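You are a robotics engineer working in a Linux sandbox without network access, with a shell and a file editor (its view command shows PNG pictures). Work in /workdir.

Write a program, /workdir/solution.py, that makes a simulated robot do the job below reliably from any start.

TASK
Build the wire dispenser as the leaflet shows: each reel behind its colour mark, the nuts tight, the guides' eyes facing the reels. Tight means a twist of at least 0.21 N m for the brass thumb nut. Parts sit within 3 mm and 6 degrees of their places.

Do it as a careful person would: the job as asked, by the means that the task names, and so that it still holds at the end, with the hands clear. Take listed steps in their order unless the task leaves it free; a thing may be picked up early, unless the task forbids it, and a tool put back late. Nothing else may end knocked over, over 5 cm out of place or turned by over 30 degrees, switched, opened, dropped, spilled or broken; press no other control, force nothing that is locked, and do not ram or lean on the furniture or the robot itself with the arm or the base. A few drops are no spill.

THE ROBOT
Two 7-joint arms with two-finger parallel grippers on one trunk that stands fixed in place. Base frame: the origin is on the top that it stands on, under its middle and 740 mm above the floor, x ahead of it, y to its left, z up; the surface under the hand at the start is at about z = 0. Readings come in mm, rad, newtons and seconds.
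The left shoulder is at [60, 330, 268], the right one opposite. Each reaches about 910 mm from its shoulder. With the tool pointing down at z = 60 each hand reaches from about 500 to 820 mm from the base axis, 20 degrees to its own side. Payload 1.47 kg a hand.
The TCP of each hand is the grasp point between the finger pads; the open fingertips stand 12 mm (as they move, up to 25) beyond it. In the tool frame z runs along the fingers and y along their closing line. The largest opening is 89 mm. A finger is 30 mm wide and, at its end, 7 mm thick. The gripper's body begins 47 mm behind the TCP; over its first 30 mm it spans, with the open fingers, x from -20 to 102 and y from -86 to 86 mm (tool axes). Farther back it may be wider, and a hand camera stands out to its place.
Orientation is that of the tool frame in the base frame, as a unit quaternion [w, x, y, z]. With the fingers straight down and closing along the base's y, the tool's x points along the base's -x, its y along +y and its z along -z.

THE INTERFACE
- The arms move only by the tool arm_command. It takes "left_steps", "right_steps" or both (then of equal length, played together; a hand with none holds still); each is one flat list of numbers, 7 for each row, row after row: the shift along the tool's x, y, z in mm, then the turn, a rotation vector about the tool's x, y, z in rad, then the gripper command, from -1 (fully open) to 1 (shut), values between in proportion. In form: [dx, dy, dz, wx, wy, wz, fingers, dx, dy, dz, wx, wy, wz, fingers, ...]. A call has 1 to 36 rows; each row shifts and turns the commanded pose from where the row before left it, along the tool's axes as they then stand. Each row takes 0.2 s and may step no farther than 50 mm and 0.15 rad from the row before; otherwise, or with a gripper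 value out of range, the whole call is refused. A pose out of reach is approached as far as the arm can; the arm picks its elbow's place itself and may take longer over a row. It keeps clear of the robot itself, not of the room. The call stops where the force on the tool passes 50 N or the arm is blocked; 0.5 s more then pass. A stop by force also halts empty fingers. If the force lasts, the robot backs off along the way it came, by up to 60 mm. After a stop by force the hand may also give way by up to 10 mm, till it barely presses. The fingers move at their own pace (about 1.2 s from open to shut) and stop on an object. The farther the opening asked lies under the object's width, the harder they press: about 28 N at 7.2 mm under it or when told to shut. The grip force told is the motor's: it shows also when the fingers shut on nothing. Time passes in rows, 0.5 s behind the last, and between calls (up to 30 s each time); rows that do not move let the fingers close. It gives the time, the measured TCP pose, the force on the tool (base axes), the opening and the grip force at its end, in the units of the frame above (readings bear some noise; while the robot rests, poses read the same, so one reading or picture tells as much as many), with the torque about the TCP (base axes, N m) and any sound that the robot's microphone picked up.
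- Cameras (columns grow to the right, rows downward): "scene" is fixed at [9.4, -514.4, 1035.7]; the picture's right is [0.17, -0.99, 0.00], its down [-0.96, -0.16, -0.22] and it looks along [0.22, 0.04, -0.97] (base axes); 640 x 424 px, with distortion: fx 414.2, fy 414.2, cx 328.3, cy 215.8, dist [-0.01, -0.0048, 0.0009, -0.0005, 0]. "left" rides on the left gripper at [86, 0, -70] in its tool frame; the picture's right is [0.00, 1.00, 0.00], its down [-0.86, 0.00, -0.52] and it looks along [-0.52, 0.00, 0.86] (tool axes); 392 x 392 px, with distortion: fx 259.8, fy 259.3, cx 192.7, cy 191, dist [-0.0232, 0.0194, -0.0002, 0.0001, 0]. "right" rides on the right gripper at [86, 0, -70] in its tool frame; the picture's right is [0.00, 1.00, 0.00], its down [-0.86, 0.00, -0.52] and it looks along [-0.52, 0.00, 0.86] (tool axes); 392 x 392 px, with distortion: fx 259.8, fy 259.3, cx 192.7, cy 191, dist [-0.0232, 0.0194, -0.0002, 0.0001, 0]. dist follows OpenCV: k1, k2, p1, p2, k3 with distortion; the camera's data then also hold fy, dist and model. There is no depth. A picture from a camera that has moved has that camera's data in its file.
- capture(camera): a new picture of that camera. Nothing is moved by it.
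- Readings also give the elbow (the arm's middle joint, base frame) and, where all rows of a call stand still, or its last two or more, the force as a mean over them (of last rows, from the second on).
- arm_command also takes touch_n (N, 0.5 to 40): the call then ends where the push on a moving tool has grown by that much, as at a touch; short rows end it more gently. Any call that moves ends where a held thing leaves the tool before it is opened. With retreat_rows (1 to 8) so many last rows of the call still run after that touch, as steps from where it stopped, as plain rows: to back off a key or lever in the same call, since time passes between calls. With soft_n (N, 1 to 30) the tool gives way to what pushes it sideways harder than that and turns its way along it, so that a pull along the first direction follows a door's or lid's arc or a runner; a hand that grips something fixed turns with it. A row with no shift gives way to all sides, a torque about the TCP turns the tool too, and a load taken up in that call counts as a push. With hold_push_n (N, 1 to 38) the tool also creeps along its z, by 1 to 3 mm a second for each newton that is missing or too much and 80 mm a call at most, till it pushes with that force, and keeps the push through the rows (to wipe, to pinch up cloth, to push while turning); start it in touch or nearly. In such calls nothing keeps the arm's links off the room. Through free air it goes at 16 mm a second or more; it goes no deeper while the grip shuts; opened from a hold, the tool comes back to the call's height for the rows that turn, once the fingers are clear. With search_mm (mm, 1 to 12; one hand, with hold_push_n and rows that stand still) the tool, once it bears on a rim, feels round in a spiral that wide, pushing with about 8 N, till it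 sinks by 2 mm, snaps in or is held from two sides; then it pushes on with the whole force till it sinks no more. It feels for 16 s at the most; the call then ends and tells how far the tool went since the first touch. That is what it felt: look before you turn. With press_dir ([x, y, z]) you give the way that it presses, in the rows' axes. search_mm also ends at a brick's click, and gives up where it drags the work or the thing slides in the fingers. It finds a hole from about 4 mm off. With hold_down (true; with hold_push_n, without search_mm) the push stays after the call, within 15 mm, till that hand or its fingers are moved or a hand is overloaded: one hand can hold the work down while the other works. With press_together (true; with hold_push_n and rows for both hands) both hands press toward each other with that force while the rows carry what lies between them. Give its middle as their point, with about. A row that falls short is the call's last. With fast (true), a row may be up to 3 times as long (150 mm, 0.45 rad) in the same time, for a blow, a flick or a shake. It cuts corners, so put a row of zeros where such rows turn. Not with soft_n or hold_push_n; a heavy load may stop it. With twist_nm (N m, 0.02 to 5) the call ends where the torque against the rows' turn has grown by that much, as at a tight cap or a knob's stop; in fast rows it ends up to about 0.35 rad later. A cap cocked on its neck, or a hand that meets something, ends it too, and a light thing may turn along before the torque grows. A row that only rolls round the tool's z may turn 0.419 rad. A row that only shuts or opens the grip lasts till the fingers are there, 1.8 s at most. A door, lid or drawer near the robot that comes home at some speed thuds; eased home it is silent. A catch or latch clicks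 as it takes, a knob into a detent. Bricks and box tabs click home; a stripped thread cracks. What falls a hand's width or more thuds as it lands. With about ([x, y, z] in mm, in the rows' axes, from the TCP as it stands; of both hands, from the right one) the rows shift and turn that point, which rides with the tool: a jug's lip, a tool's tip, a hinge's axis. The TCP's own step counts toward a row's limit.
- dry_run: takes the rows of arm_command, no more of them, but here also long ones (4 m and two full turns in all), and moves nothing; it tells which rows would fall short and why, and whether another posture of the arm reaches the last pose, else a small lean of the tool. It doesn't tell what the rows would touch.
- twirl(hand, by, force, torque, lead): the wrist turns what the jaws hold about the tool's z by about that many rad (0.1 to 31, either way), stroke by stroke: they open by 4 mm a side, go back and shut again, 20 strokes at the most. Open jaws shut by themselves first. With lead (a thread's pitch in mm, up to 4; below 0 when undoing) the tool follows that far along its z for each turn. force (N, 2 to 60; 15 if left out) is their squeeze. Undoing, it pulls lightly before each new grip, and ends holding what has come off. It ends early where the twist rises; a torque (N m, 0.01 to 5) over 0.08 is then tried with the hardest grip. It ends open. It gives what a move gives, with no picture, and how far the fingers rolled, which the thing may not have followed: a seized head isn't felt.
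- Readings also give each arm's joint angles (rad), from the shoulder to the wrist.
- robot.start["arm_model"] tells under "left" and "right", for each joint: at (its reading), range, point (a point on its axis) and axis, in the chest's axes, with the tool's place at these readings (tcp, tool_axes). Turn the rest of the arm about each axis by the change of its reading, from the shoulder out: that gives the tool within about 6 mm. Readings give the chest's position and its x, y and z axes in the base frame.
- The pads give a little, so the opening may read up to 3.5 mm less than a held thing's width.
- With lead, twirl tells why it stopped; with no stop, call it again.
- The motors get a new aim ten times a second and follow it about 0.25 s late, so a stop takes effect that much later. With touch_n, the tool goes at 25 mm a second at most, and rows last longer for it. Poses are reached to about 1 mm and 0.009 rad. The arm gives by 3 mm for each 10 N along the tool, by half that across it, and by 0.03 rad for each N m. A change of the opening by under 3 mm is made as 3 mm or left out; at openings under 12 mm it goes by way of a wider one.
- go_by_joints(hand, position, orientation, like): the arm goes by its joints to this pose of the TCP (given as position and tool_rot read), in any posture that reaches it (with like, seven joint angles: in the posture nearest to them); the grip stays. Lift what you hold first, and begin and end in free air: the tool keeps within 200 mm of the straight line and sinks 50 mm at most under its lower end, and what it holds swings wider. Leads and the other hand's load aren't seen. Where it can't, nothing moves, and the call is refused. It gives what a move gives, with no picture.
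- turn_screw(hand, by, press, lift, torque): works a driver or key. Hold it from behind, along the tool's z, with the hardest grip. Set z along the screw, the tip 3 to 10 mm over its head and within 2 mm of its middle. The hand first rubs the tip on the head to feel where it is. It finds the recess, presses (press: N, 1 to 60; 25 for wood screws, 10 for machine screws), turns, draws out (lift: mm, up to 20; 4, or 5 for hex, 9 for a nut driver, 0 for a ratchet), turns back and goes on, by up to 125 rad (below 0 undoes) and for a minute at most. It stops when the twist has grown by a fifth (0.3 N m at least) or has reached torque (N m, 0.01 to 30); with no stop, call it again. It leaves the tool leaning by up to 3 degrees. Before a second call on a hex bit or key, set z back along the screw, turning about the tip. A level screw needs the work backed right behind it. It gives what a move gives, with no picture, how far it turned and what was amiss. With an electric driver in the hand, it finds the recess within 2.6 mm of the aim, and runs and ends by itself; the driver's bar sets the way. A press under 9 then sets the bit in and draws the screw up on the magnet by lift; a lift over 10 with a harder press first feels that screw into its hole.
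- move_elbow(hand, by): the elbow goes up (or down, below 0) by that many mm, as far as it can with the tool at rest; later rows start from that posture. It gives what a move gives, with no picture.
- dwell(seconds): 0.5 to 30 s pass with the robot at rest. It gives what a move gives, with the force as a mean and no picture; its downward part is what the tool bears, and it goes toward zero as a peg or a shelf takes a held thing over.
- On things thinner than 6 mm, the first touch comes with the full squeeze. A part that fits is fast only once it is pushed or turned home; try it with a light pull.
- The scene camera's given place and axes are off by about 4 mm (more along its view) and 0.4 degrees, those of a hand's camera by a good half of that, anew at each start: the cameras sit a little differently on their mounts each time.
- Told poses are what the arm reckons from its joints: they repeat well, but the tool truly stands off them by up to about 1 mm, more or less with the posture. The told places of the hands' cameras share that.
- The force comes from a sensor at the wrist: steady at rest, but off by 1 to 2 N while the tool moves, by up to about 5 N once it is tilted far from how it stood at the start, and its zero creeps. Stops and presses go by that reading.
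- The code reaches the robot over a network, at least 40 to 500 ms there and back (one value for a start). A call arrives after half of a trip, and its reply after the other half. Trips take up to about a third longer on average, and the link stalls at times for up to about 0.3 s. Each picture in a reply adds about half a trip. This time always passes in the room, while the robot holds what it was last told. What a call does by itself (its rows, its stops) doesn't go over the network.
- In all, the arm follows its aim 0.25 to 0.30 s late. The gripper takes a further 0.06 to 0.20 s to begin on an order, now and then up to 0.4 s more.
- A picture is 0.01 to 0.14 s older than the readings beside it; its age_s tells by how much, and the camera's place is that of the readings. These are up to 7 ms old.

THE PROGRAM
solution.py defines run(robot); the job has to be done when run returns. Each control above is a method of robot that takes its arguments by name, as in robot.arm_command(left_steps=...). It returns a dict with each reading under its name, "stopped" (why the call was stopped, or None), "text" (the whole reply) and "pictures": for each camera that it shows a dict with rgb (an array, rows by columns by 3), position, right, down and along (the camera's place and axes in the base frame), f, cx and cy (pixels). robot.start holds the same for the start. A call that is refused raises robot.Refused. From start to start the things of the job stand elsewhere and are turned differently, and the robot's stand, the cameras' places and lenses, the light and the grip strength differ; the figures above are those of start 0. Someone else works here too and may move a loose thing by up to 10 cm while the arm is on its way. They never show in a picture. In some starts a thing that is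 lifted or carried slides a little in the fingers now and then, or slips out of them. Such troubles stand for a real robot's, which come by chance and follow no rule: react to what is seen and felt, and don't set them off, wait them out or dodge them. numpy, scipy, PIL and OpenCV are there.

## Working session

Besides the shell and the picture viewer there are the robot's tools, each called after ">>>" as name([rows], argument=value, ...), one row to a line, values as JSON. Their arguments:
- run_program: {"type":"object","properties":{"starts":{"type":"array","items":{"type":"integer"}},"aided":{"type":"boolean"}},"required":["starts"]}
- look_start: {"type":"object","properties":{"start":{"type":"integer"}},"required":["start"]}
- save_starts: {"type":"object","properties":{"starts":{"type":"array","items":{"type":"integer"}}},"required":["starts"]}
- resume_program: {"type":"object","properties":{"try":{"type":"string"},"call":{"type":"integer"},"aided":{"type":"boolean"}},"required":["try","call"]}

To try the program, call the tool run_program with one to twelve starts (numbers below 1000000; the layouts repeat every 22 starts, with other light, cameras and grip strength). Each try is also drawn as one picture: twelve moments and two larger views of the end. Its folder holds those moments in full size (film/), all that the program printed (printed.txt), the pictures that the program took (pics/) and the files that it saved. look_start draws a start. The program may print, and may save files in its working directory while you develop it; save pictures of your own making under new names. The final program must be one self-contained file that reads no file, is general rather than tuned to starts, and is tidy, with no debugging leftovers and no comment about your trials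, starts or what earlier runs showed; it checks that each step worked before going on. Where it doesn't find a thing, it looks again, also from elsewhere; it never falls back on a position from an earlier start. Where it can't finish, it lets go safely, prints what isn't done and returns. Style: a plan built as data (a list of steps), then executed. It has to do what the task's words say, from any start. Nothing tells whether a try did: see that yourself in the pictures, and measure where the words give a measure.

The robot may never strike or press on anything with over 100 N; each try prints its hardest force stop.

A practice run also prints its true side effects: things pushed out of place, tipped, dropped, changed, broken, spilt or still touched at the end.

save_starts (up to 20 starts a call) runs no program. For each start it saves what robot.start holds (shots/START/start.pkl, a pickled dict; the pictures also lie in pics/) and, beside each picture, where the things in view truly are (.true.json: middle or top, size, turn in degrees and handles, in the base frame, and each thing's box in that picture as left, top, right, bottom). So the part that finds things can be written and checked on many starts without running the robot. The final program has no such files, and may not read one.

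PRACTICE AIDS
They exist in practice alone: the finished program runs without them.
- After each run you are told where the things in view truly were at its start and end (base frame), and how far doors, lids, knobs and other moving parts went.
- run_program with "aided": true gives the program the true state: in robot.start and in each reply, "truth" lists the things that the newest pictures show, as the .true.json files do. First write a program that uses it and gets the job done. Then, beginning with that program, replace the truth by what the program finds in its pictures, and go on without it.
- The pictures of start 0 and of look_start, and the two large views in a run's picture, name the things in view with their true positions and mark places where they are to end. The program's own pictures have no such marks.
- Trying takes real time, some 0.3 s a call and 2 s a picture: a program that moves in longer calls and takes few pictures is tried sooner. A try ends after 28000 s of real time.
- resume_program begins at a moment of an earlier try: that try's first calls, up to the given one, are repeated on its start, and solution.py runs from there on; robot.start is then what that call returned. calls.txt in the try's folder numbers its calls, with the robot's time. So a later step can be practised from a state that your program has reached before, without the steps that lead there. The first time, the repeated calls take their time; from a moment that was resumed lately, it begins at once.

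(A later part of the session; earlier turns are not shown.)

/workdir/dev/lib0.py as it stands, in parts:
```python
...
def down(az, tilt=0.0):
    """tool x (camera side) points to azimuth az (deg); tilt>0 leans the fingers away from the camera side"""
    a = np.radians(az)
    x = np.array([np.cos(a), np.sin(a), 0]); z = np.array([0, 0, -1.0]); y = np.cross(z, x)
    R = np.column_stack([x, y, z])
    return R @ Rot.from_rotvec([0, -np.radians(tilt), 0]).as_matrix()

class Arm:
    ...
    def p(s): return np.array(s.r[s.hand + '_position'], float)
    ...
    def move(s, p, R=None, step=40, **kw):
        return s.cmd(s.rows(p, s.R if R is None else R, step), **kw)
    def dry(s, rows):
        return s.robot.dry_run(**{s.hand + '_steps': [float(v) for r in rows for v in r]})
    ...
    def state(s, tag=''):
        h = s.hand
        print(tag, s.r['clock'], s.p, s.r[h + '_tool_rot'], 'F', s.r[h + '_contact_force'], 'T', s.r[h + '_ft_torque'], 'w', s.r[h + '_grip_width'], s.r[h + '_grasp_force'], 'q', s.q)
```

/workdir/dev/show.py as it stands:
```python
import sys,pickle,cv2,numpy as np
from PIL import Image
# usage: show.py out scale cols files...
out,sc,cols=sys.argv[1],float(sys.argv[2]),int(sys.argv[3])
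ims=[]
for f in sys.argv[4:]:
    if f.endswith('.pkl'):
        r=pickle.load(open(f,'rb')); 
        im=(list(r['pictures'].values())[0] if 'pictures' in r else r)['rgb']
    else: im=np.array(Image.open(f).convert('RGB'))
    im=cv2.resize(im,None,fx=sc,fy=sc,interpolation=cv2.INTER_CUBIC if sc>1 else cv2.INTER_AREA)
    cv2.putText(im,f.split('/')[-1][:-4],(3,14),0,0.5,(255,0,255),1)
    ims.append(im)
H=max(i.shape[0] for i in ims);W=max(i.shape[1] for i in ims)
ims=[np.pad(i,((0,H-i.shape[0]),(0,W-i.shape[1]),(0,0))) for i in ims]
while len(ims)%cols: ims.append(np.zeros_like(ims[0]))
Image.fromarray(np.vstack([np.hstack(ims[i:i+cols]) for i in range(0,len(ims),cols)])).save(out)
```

View /workdir/tmp/a.png

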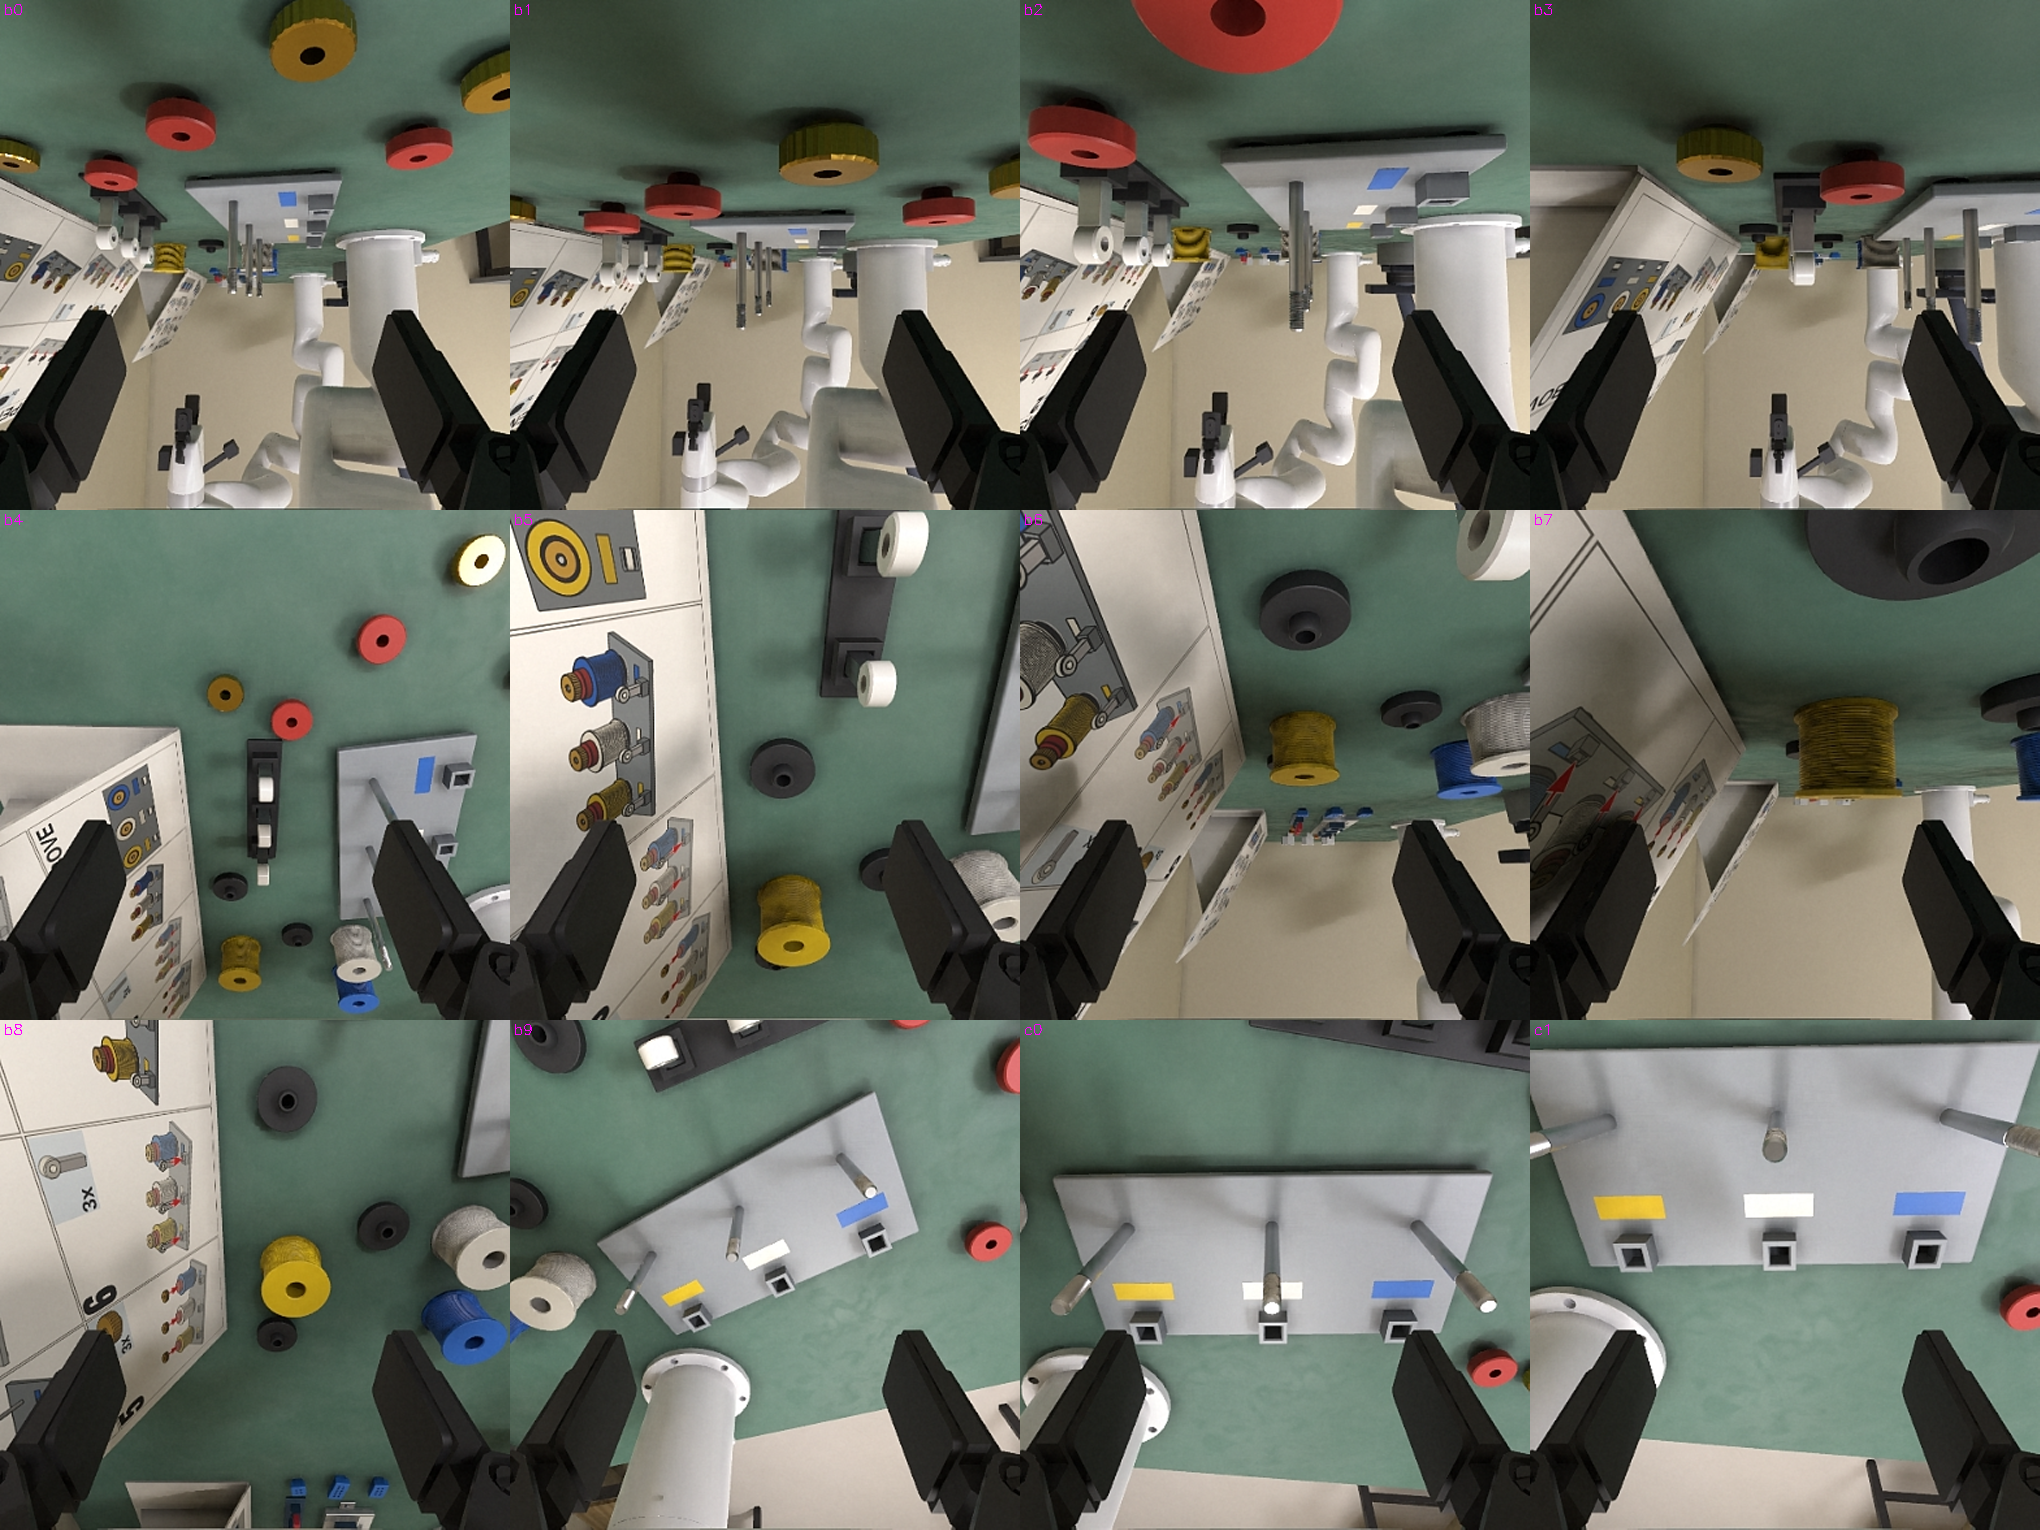

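```bash
cd /workdir; cat > dev/cam.py <<'E'
import numpy as np, cv2, pickle
from PIL import Image
class Cam:
    def __init__(s,p):
        s.rgb=p['rgb']; s.C=np.array(p['position'],float)
        R=np.array([p['right'],p['down'],p['along']],float)
        U,_,V=np.linalg.svd(R); s.R=U@V
        s.K=np.array([[p['f'],0,p['cx']],[0,p['fy'],p['cy']],[0,0,1.]]); s.d=np.array(p['dist'],float)
    def proj(s,P):
        P=np.asarray(P,float); X=(P-s.C)@s.R.T
        x=X[...,0]/X[...,2]; y=X[...,1]/X[...,2]; r2=x*x+y*y
        k1,k2,p1,p2,k3=s.d; g=1+k1*r2+k2*r2*r2
        xd=x*g+2*p1*x*y+p2*(r2+2*x*x); yd=y*g+p1*(r2+2*y*y)+2*p2*x*y
        return np.stack([xd*s.K[0,0]+s.K[0,2],yd*s.K[1,1]+s.K[1,2]],-1)
    def ray(s,uv):
        n=cv2.undistortPoints(np.asarray(uv,float).reshape(-1,1,2),s.K,s.d).reshape(-1,2)
        return np.c_[n,np.ones(len(n))]@s.R
    def plane(s,uv,z):
        d=s.ray(uv); return s.C+d*((z-s.C[2])/d[:,2:3])
    def ortho(s,o,ex,ey,w,h,res):
        a,b=np.meshgrid(np.arange(-w,w,res),np.arange(-h,h,res))
        P=np.array(o)+a[...,None]*np.array(ex)+b[...,None]*np.array(ey)
        uv=s.proj(P).astype(np.float32)
        return cv2.remap(s.rgb,uv[...,0],uv[...,1],cv2.INTER_CUBIC)
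def load(f):
    r=pickle.load(open(f,'rb')); return Cam(list(r['pictures'].values())[0])
def grid(im,w,h,res,step=10,sign=1):
    im=im.copy()
    for a in np.arange(-(w//step)*step,w,step):
        x=int(round((a+w)/res)); im[:,x:x+1]=im[:,x:x+1]//2+np.array([127,0,127],np.uint8); cv2.putText(im,str(int(a)),(x+2,12),0,0.4,(255,255,0),1)
    for a in np.arange(-(h//step)*step,h,step):
        y=int(round((a+h)/res)); im[y:y+1]=im[y:y+1]//2+np.array([127,0,127],np.uint8); cv2.putText(im,str(int(a*sign)),(2,y-2),0,0.4,(255,255,0),1)
    return im
def side(c,xy,zc,w,h,res=0.1):
    v=np.array(xy)-c.C[:2]; v=v/np.linalg.norm(v)
    im=c.ortho([xy[0],xy[1],zc],[v[1],-v[0],0],[0,0,-1],w,h,res)
    im=(255*(im/255.)**0.6).astype(np.uint8)
    return grid(im,w,h,res,5,-1)
E
cat > tmp/t.py <<'E'
import sys; sys.path.insert(0,'dev')
from cam import *
d='runs/005_start0/'
b1,b2,b3,b7,b6=[load(d+n+'.pkl') for n in('b1','b2','b3','b7','b6')]
print(b1.C,b2.C,b3.C,b7.C)
r1=[side(b1,(285,-675),0,30,30,.12),side(b1,(229,-725),0,30,30,.12),side(b3,(401,-632),0,30,30,.12),side(b7,(317,-288),0,30,30,.12)]
r2=[side(b7,(393,-250),30,30,30,.12),side(b2,(368,-562),30,30,30,.12),side(b3,(368,-562),30,30,30,.12),side(b2,(262,-540),70,30,30,.12)]
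Image.fromarray(np.vstack([np.hstack(r1),np.hstack(r2)])).save('tmp/a.png')
E
python3 tmp/t.py
```

```text
[ 249.  -826.    45.7] [ 279.2 -726.2   61.3] [ 379.4 -746.1   50.2] [ 429.  -427.8   54.5]
```

View /workdir/tmp/a.png

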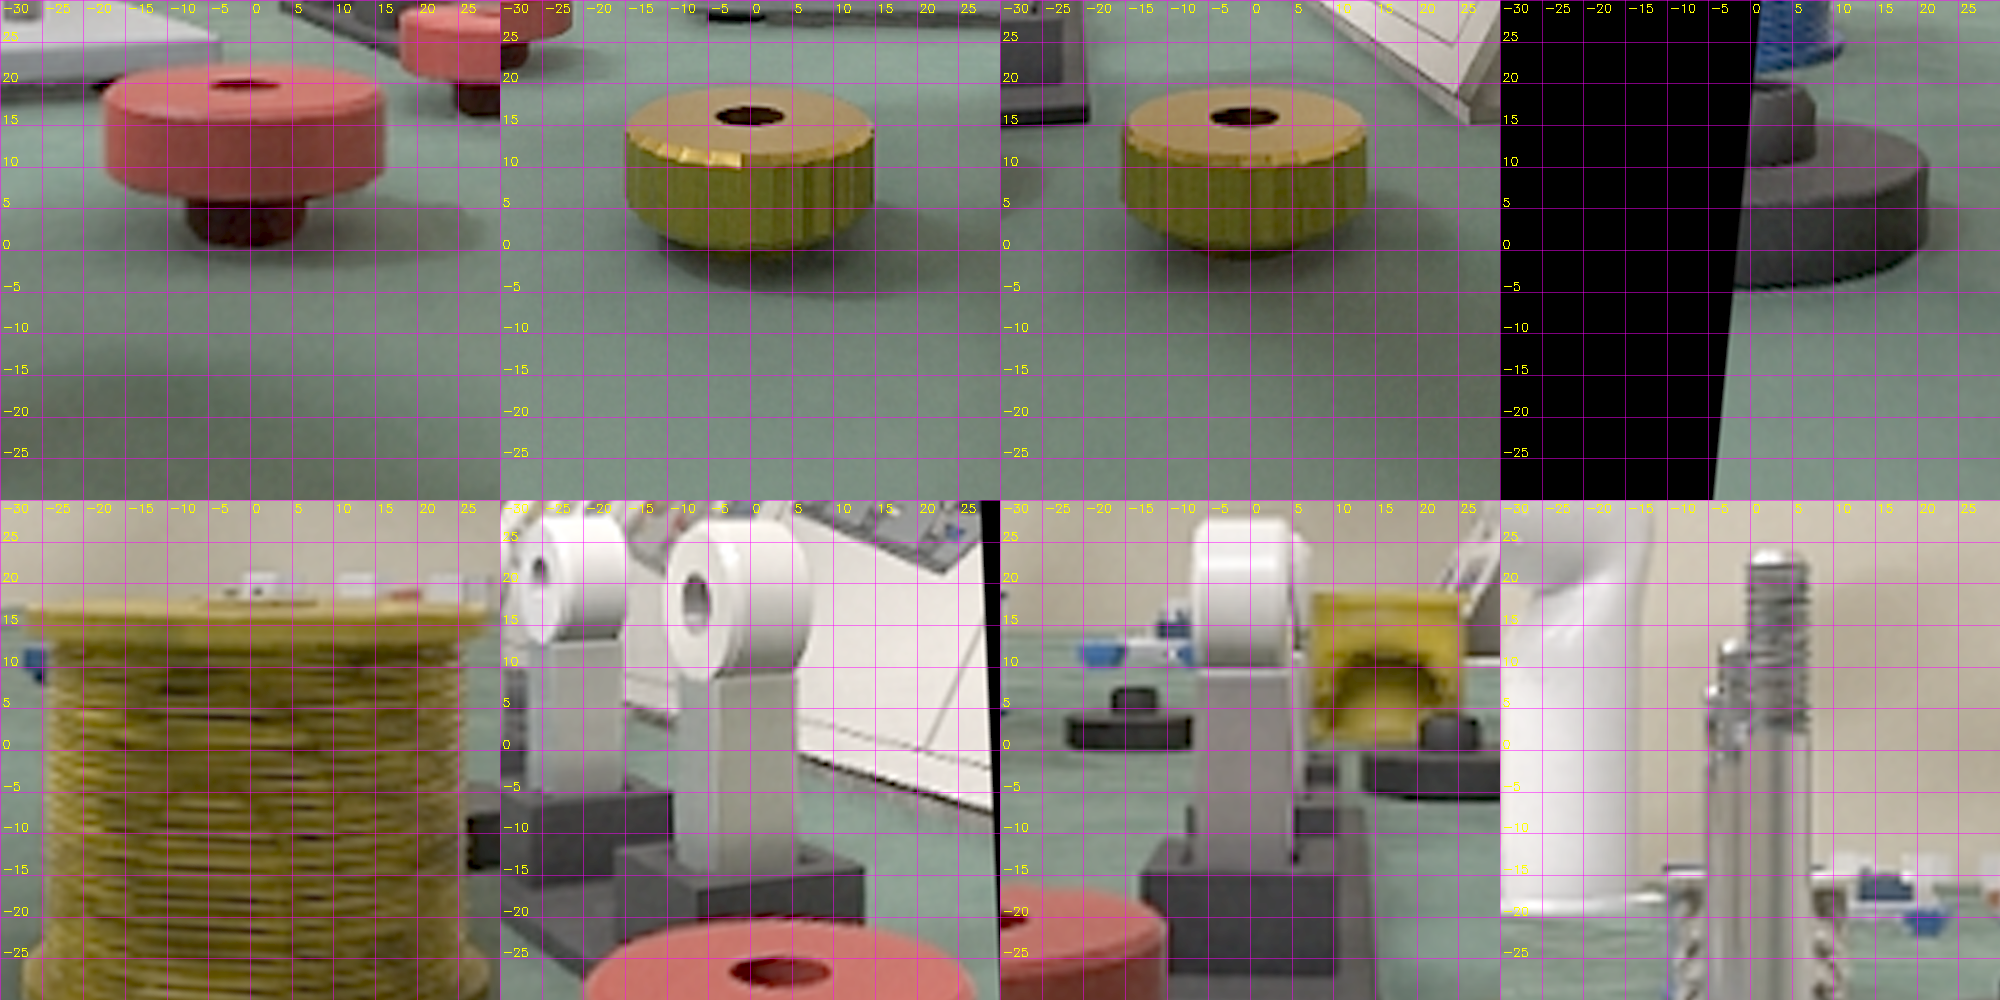

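```bash
cd /workdir; cat > tmp/t.py <<'E'
import sys; sys.path.insert(0,'dev')
from cam import *
d='runs/005_start0/'
c0,c1,b2=[load(d+n+'.pkl') for n in('c0','c1','b2')]
a2=load('runs/004_start0/a2.pkl')
a=np.radians(-82); ex=np.array([np.cos(a),np.sin(a),0]); ey=np.array([-np.sin(a),np.cos(a),0])
ims=[grid(c.ortho([226,-464,z],ex,-ey,135,70,.14),135,70,.14,10,-1) for c,z in((c1,10),(a2,10))]
Image.fromarray(np.vstack(ims)).save('tmp/a.png')
P=np.array([226,-464,0])+125*ex
im=b2.ortho(P+[0,0,10],-ey,[0,0,-1],70,20,.08); im=(255*(im/255.)**0.6).astype(np.uint8)
P=np.array([226,-464,0])+80*ex
im2=b2.ortho(P+[0,0,10],-ey,[0,0,-1],70,20,.08); im2=(255*(im2/255.)**0.6).astype(np.uint8)
Image.fromarray(np.vstack([grid(im,70,20,.08,5,-1),grid(im2,70,20,.08,5,-1)])).save('tmp/b.png')
E
python3 tmp/t.py
```

```text
(no output)
```

View /workdir/tmp/a.png

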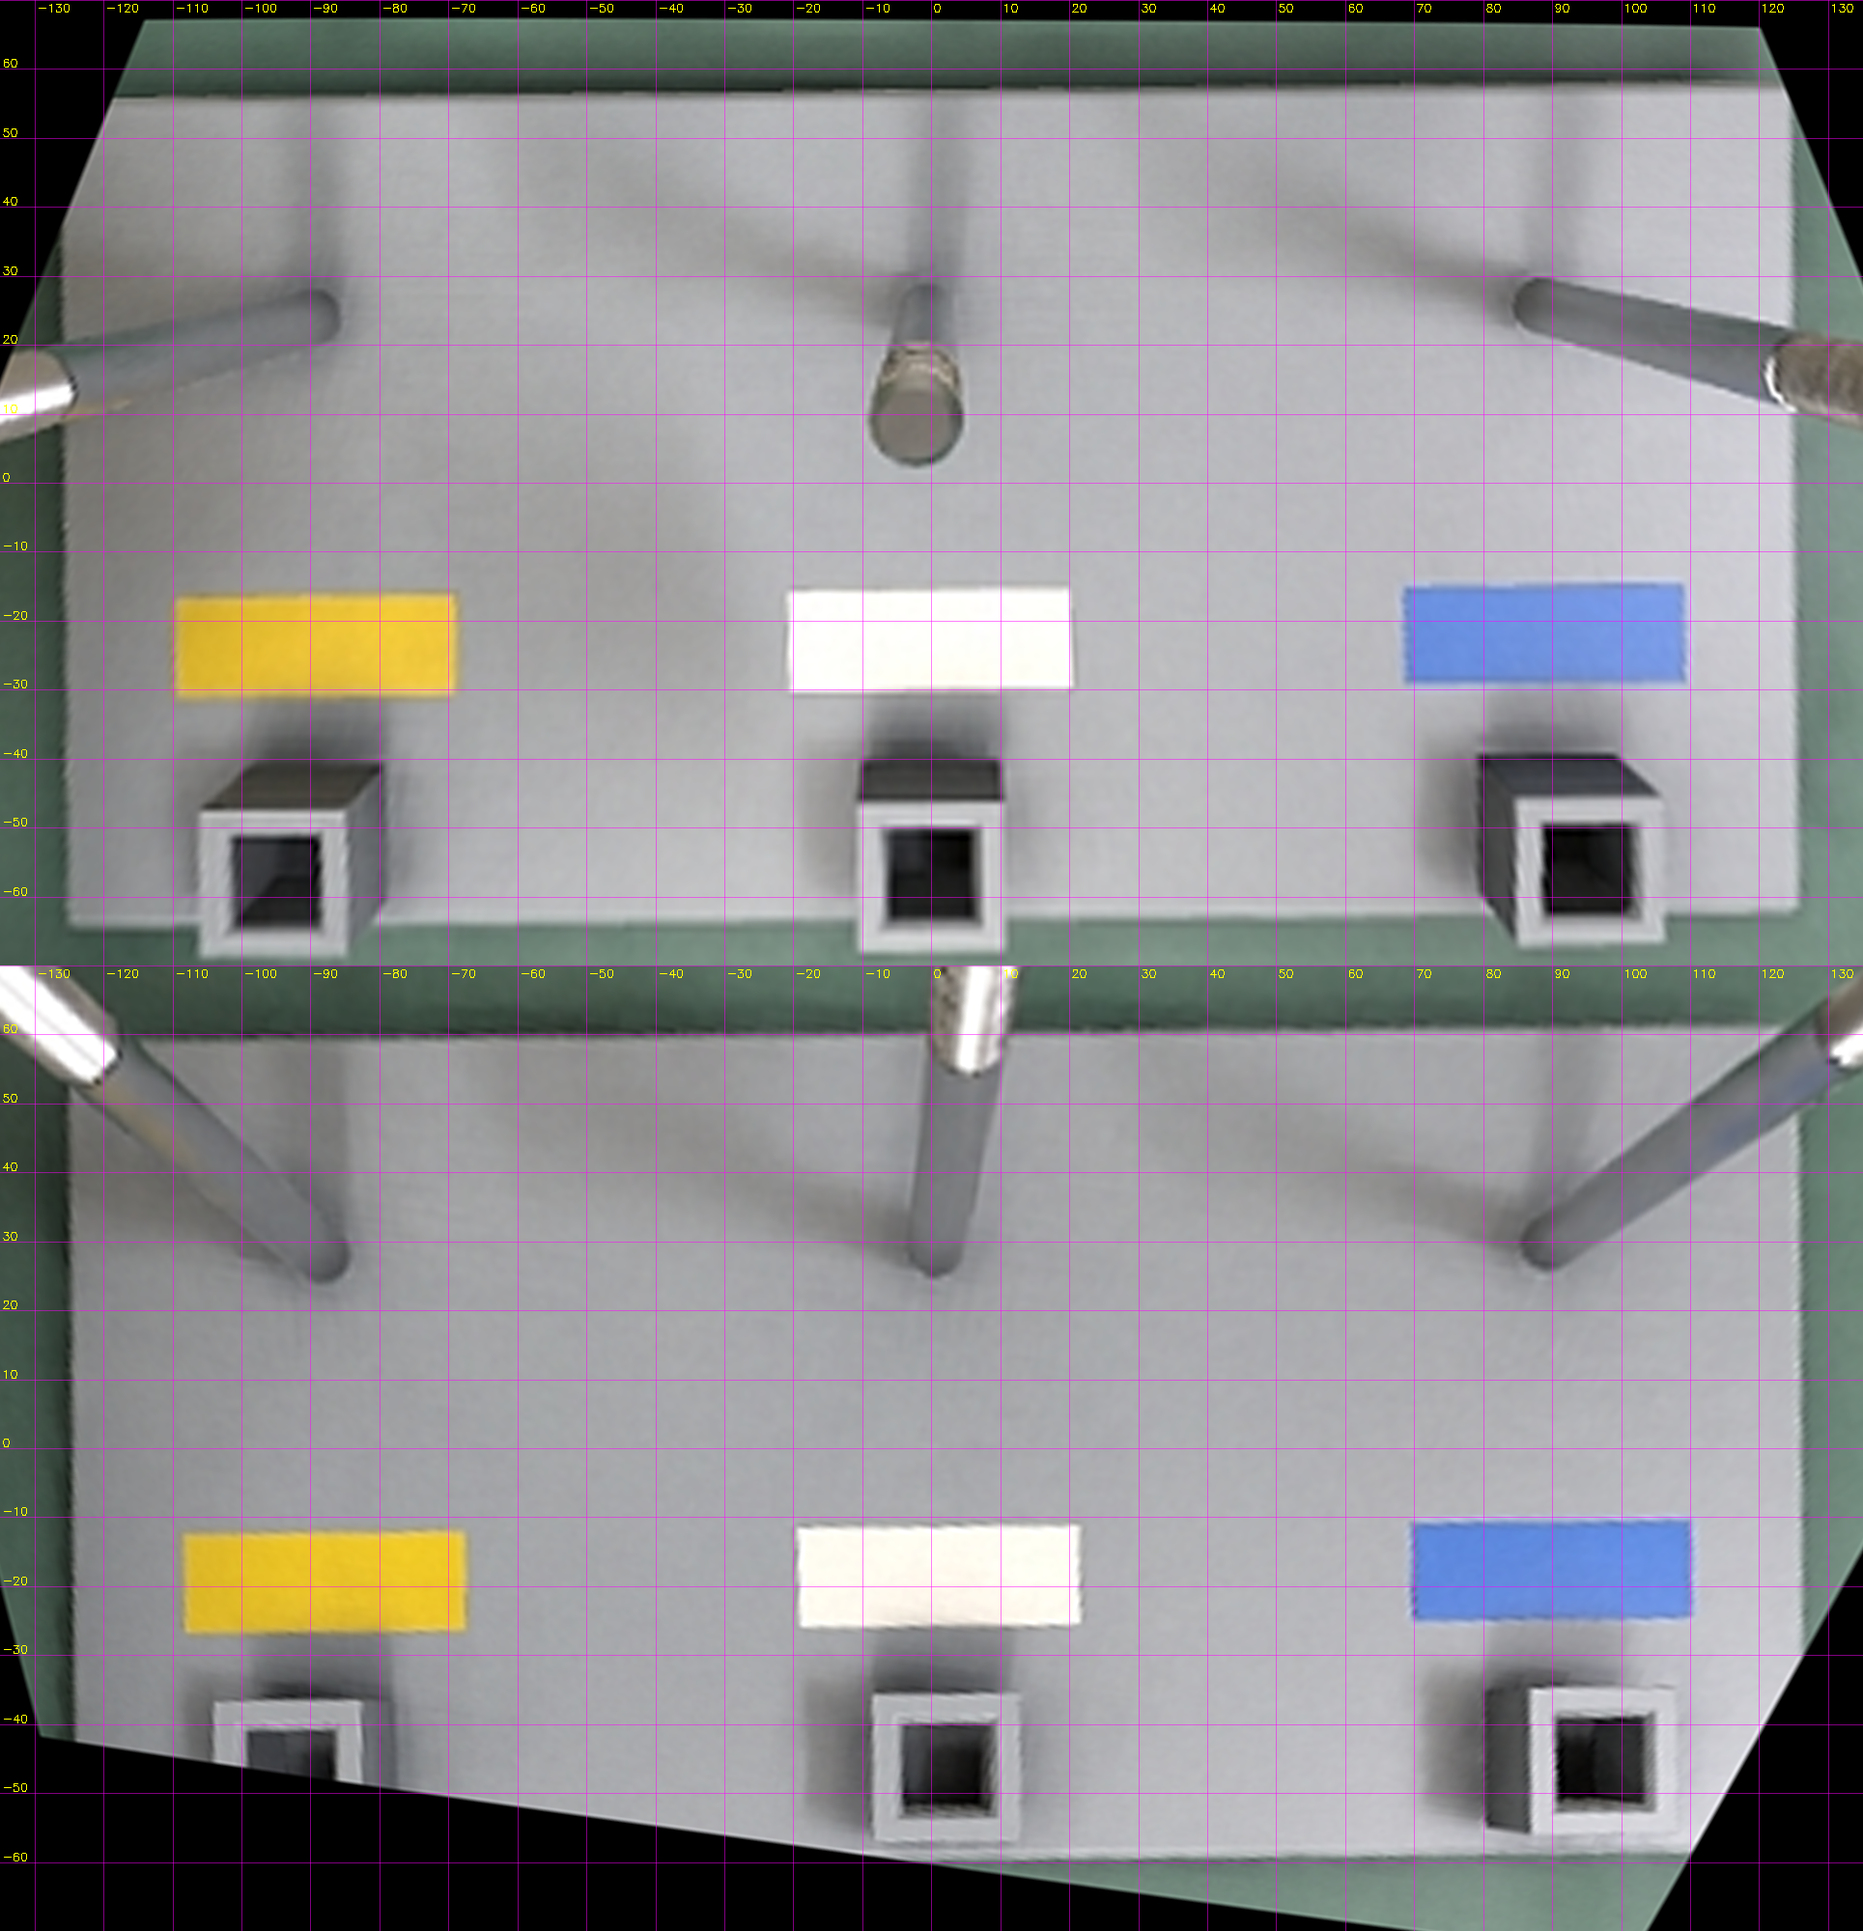

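View /workdir/tmp/b.png

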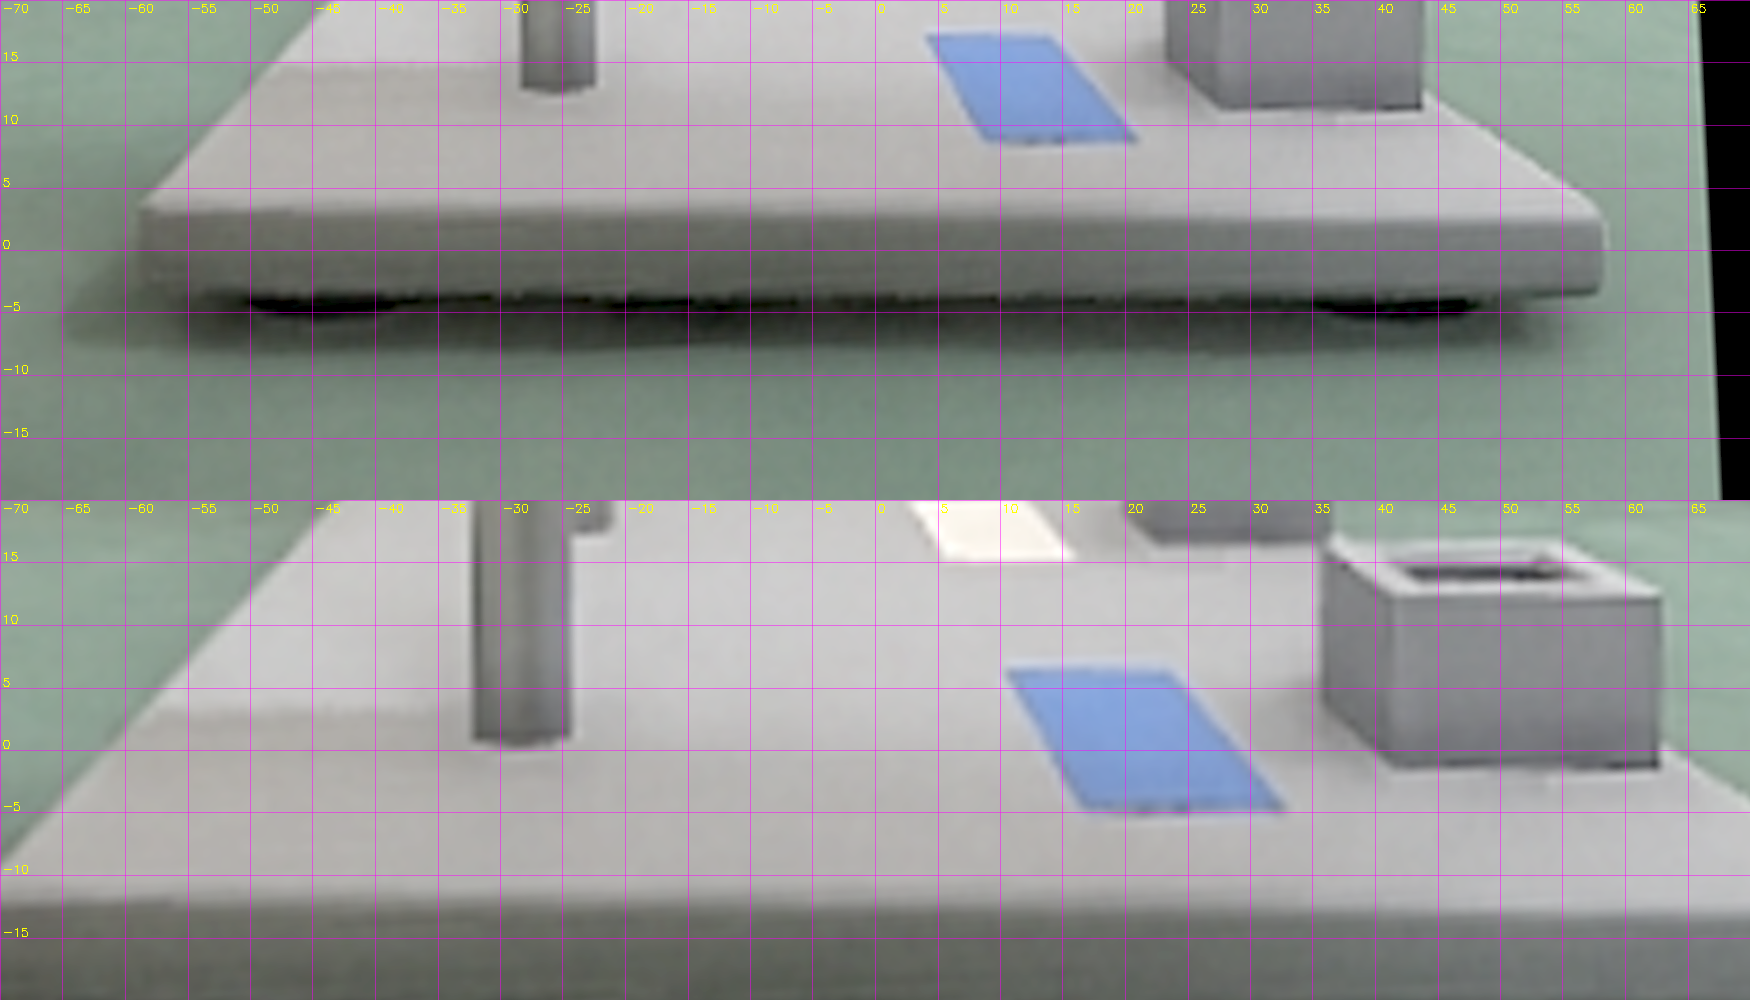

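```bash
cd /workdir; python3 -c "
import json,collections
S=collections.defaultdict(set)
for s in range(24):
    for c in ['scene','left','right']:
        for t in json.load(open(f'/workdir/shots/{s}/pics/000_{c}.true.json'))['things']:
            S[t['name']].add((tuple(t['size']),t['tilt'],tuple(t['foot_top_z'])) if t['name']!='leaflet' else (tuple(t['size']),tuple(t['centre']),t['yaw']))
for k,v in S.items(): print(k,v)
"; python3 dev/show.py tmp/a.png 0.62 6 $(for i in $(seq 0 23); do echo shots/$i/pics/000_right.png; done); python3 dev/show.py tmp/b.png 0.6 5 $(for i in $(seq 6 23); do echo shots/$i/pics/000_scene.png; done)
```

```text
dispenser base {((250.0, 120.0, 91.0), 0, (0.0, 91.0))}
brake hub {((42.0, 42.0, 18.0), 0, (0.0, 18.0))}
yellow wire reel {((56.0, 56.0, 46.0), 0, (0.0, 46.0))}
clamp hub {((34.0, 34.0, 18.0), 0, (0.0, 18.0))}
wire guide {((20.0, 11.0, 53.0), 0, (4.0, 57.0))}
white wire reel {((56.0, 56.0, 46.0), 0, (0.0, 46.0))}
blue wire reel {((56.0, 56.0, 46.0), 0, (0.0, 46.0))}
brass thumb nut {((30.0, 30.0, 14.0), 0, (0.0, 14.0))}
leaflet {((420.0, 193.0, 265.0), (586.0, -408.0, 133.0), -81.0)}
small retainer {((26.0, 22.0, 14.0), 0, (0.0, 15.0))}
small latch lock {((14.0, 9.0, 28.0), 0, (5.0, 33.0))}
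large retainer {((46.0, 22.0, 14.0), 0, (0.0, 15.0))}
```

View /workdir/tmp/a.png

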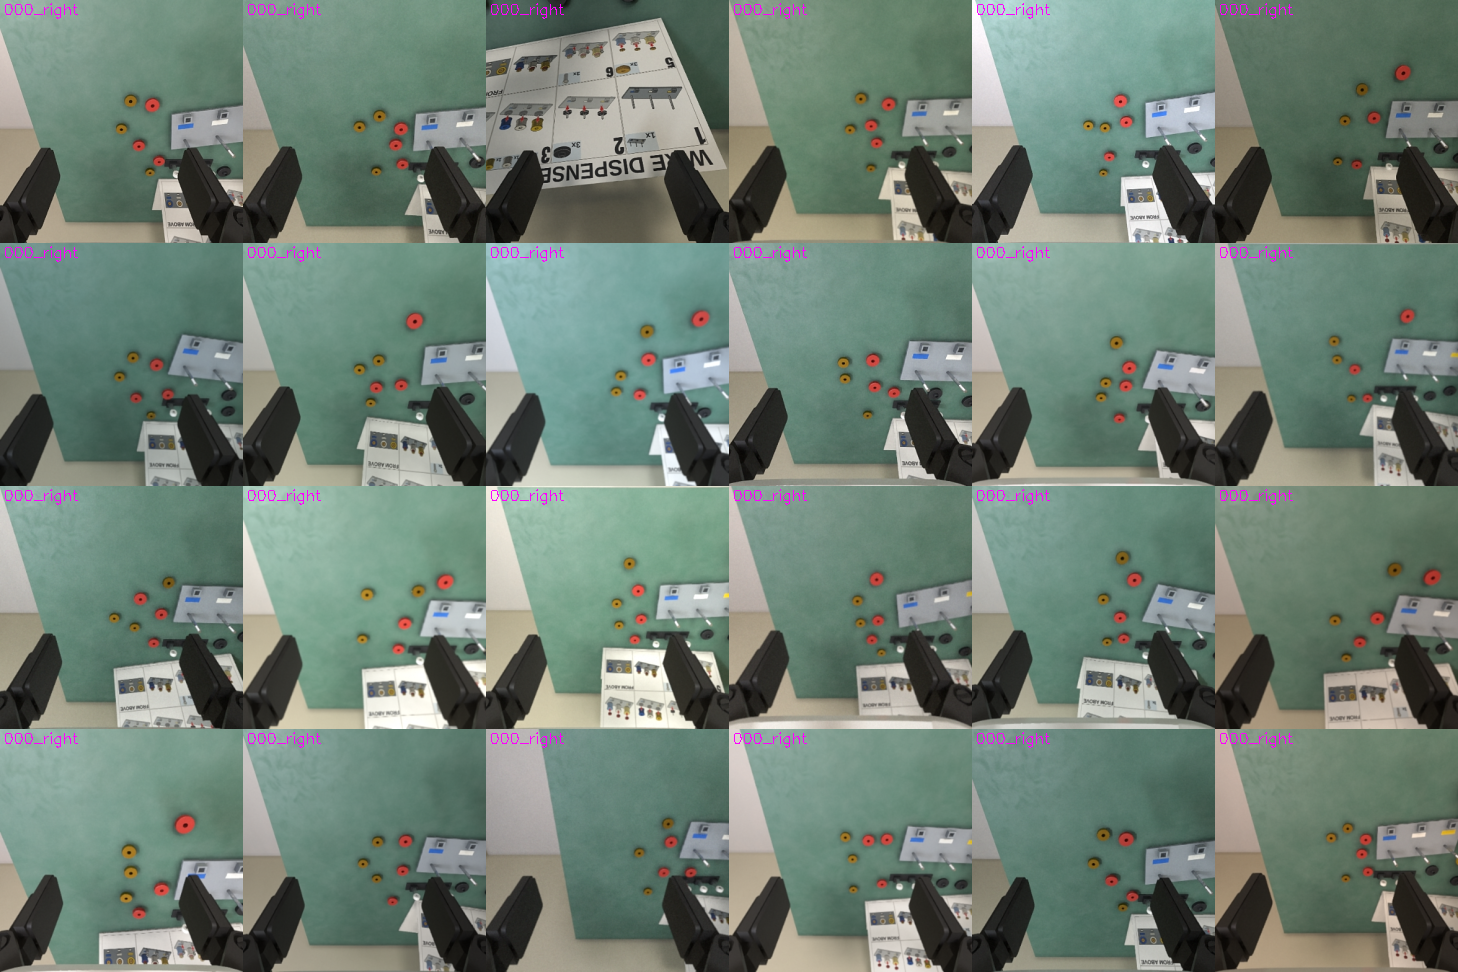

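View /workdir/tmp/b.png

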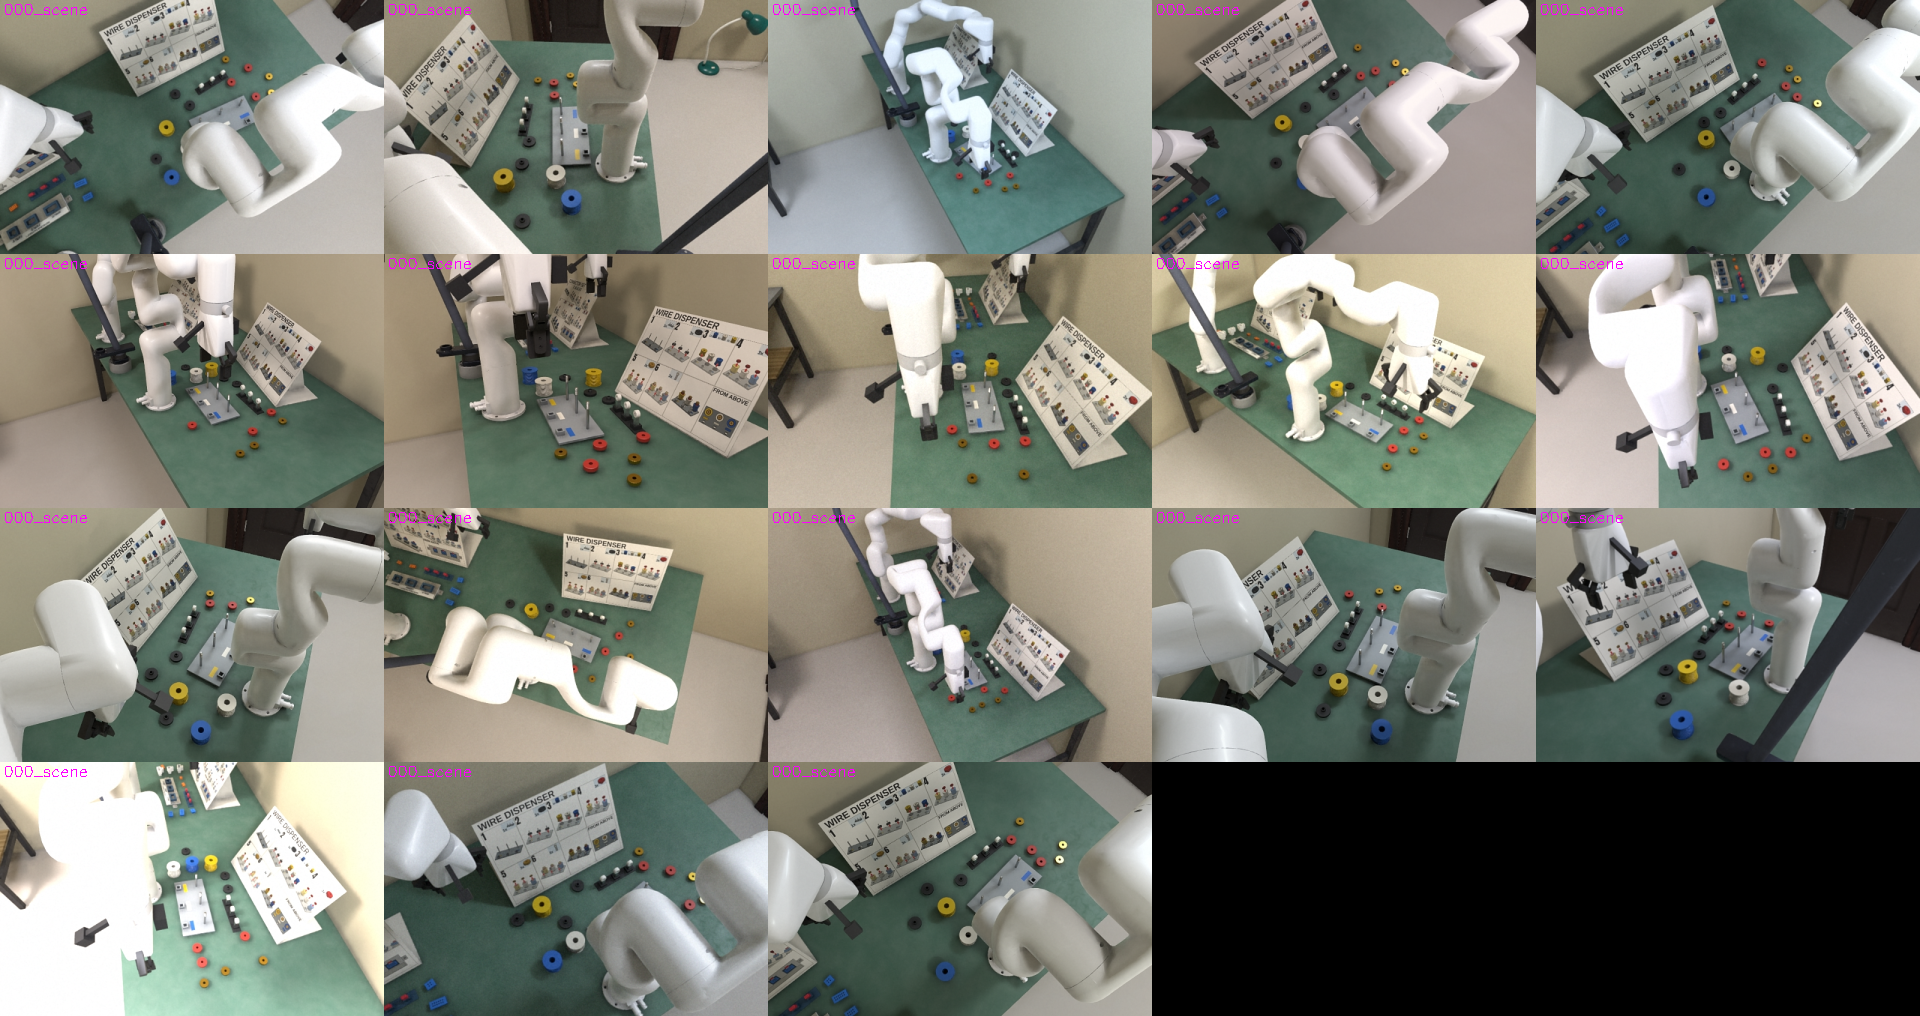

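```bash
cd /workdir; cat > dev/e3.py <<'E'
import re
def run(robot):
    A = Arm(robot, 'right')
    A.move([300, -560, 250], down(180)); A.state()
    A.move([330, -400, 200], down(-90)); A.state()
    A.move([330, -330, 200], down(0)); A.state()
    S=np.array([60,-330.])
    first=True
    for grip in (-1,0.5):
      A.grip=grip
      for tilt in (0,10,20,30):
        for az in (0,45,90,135,180,-45,-90,-135):
            if grip>0 and tilt>0: continue
            out=[]
            for z in (20,55,80,115,150):
                R=Rot.from_rotvec([0,np.radians(tilt),0]).as_matrix()@down(az)
                p1=np.array([330,-330,200.]); p2=np.array([310,-330,z*1.])
                rows=A.rows(p1,down(az*0.5),n=1)+A.rows(p1,down(az),p0=p1,R0=down(az*0.5),n=1)+A.rows(p2,R,p0=p1,R0=down(az),n=1)
                rows+=A.rows([260,-330,z],R,p0=p2,R0=R,n=1)
                rows+=A.rows([135,-330,z],R,p0=np.array([260,-330,z*1.]),R0=R,n=25)
                t=A.dry(rows)['text']
                m=re.search(r'row (\d+)',t)
                if m:
                    k=int(m.group(1)); why=re.search(r'\(row \d+: ([^;]*)',t).group(1)
                    out.append('%d:%s'%(200-5*(k-5), 'body' if 'body' in why else why[:25]))
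                else: out.append('ok')
            print(grip,'tilt',tilt,'az',az,out)
E
cat dev/lib0.py dev/e3.py > solution.py
```

```text
(no output)
```

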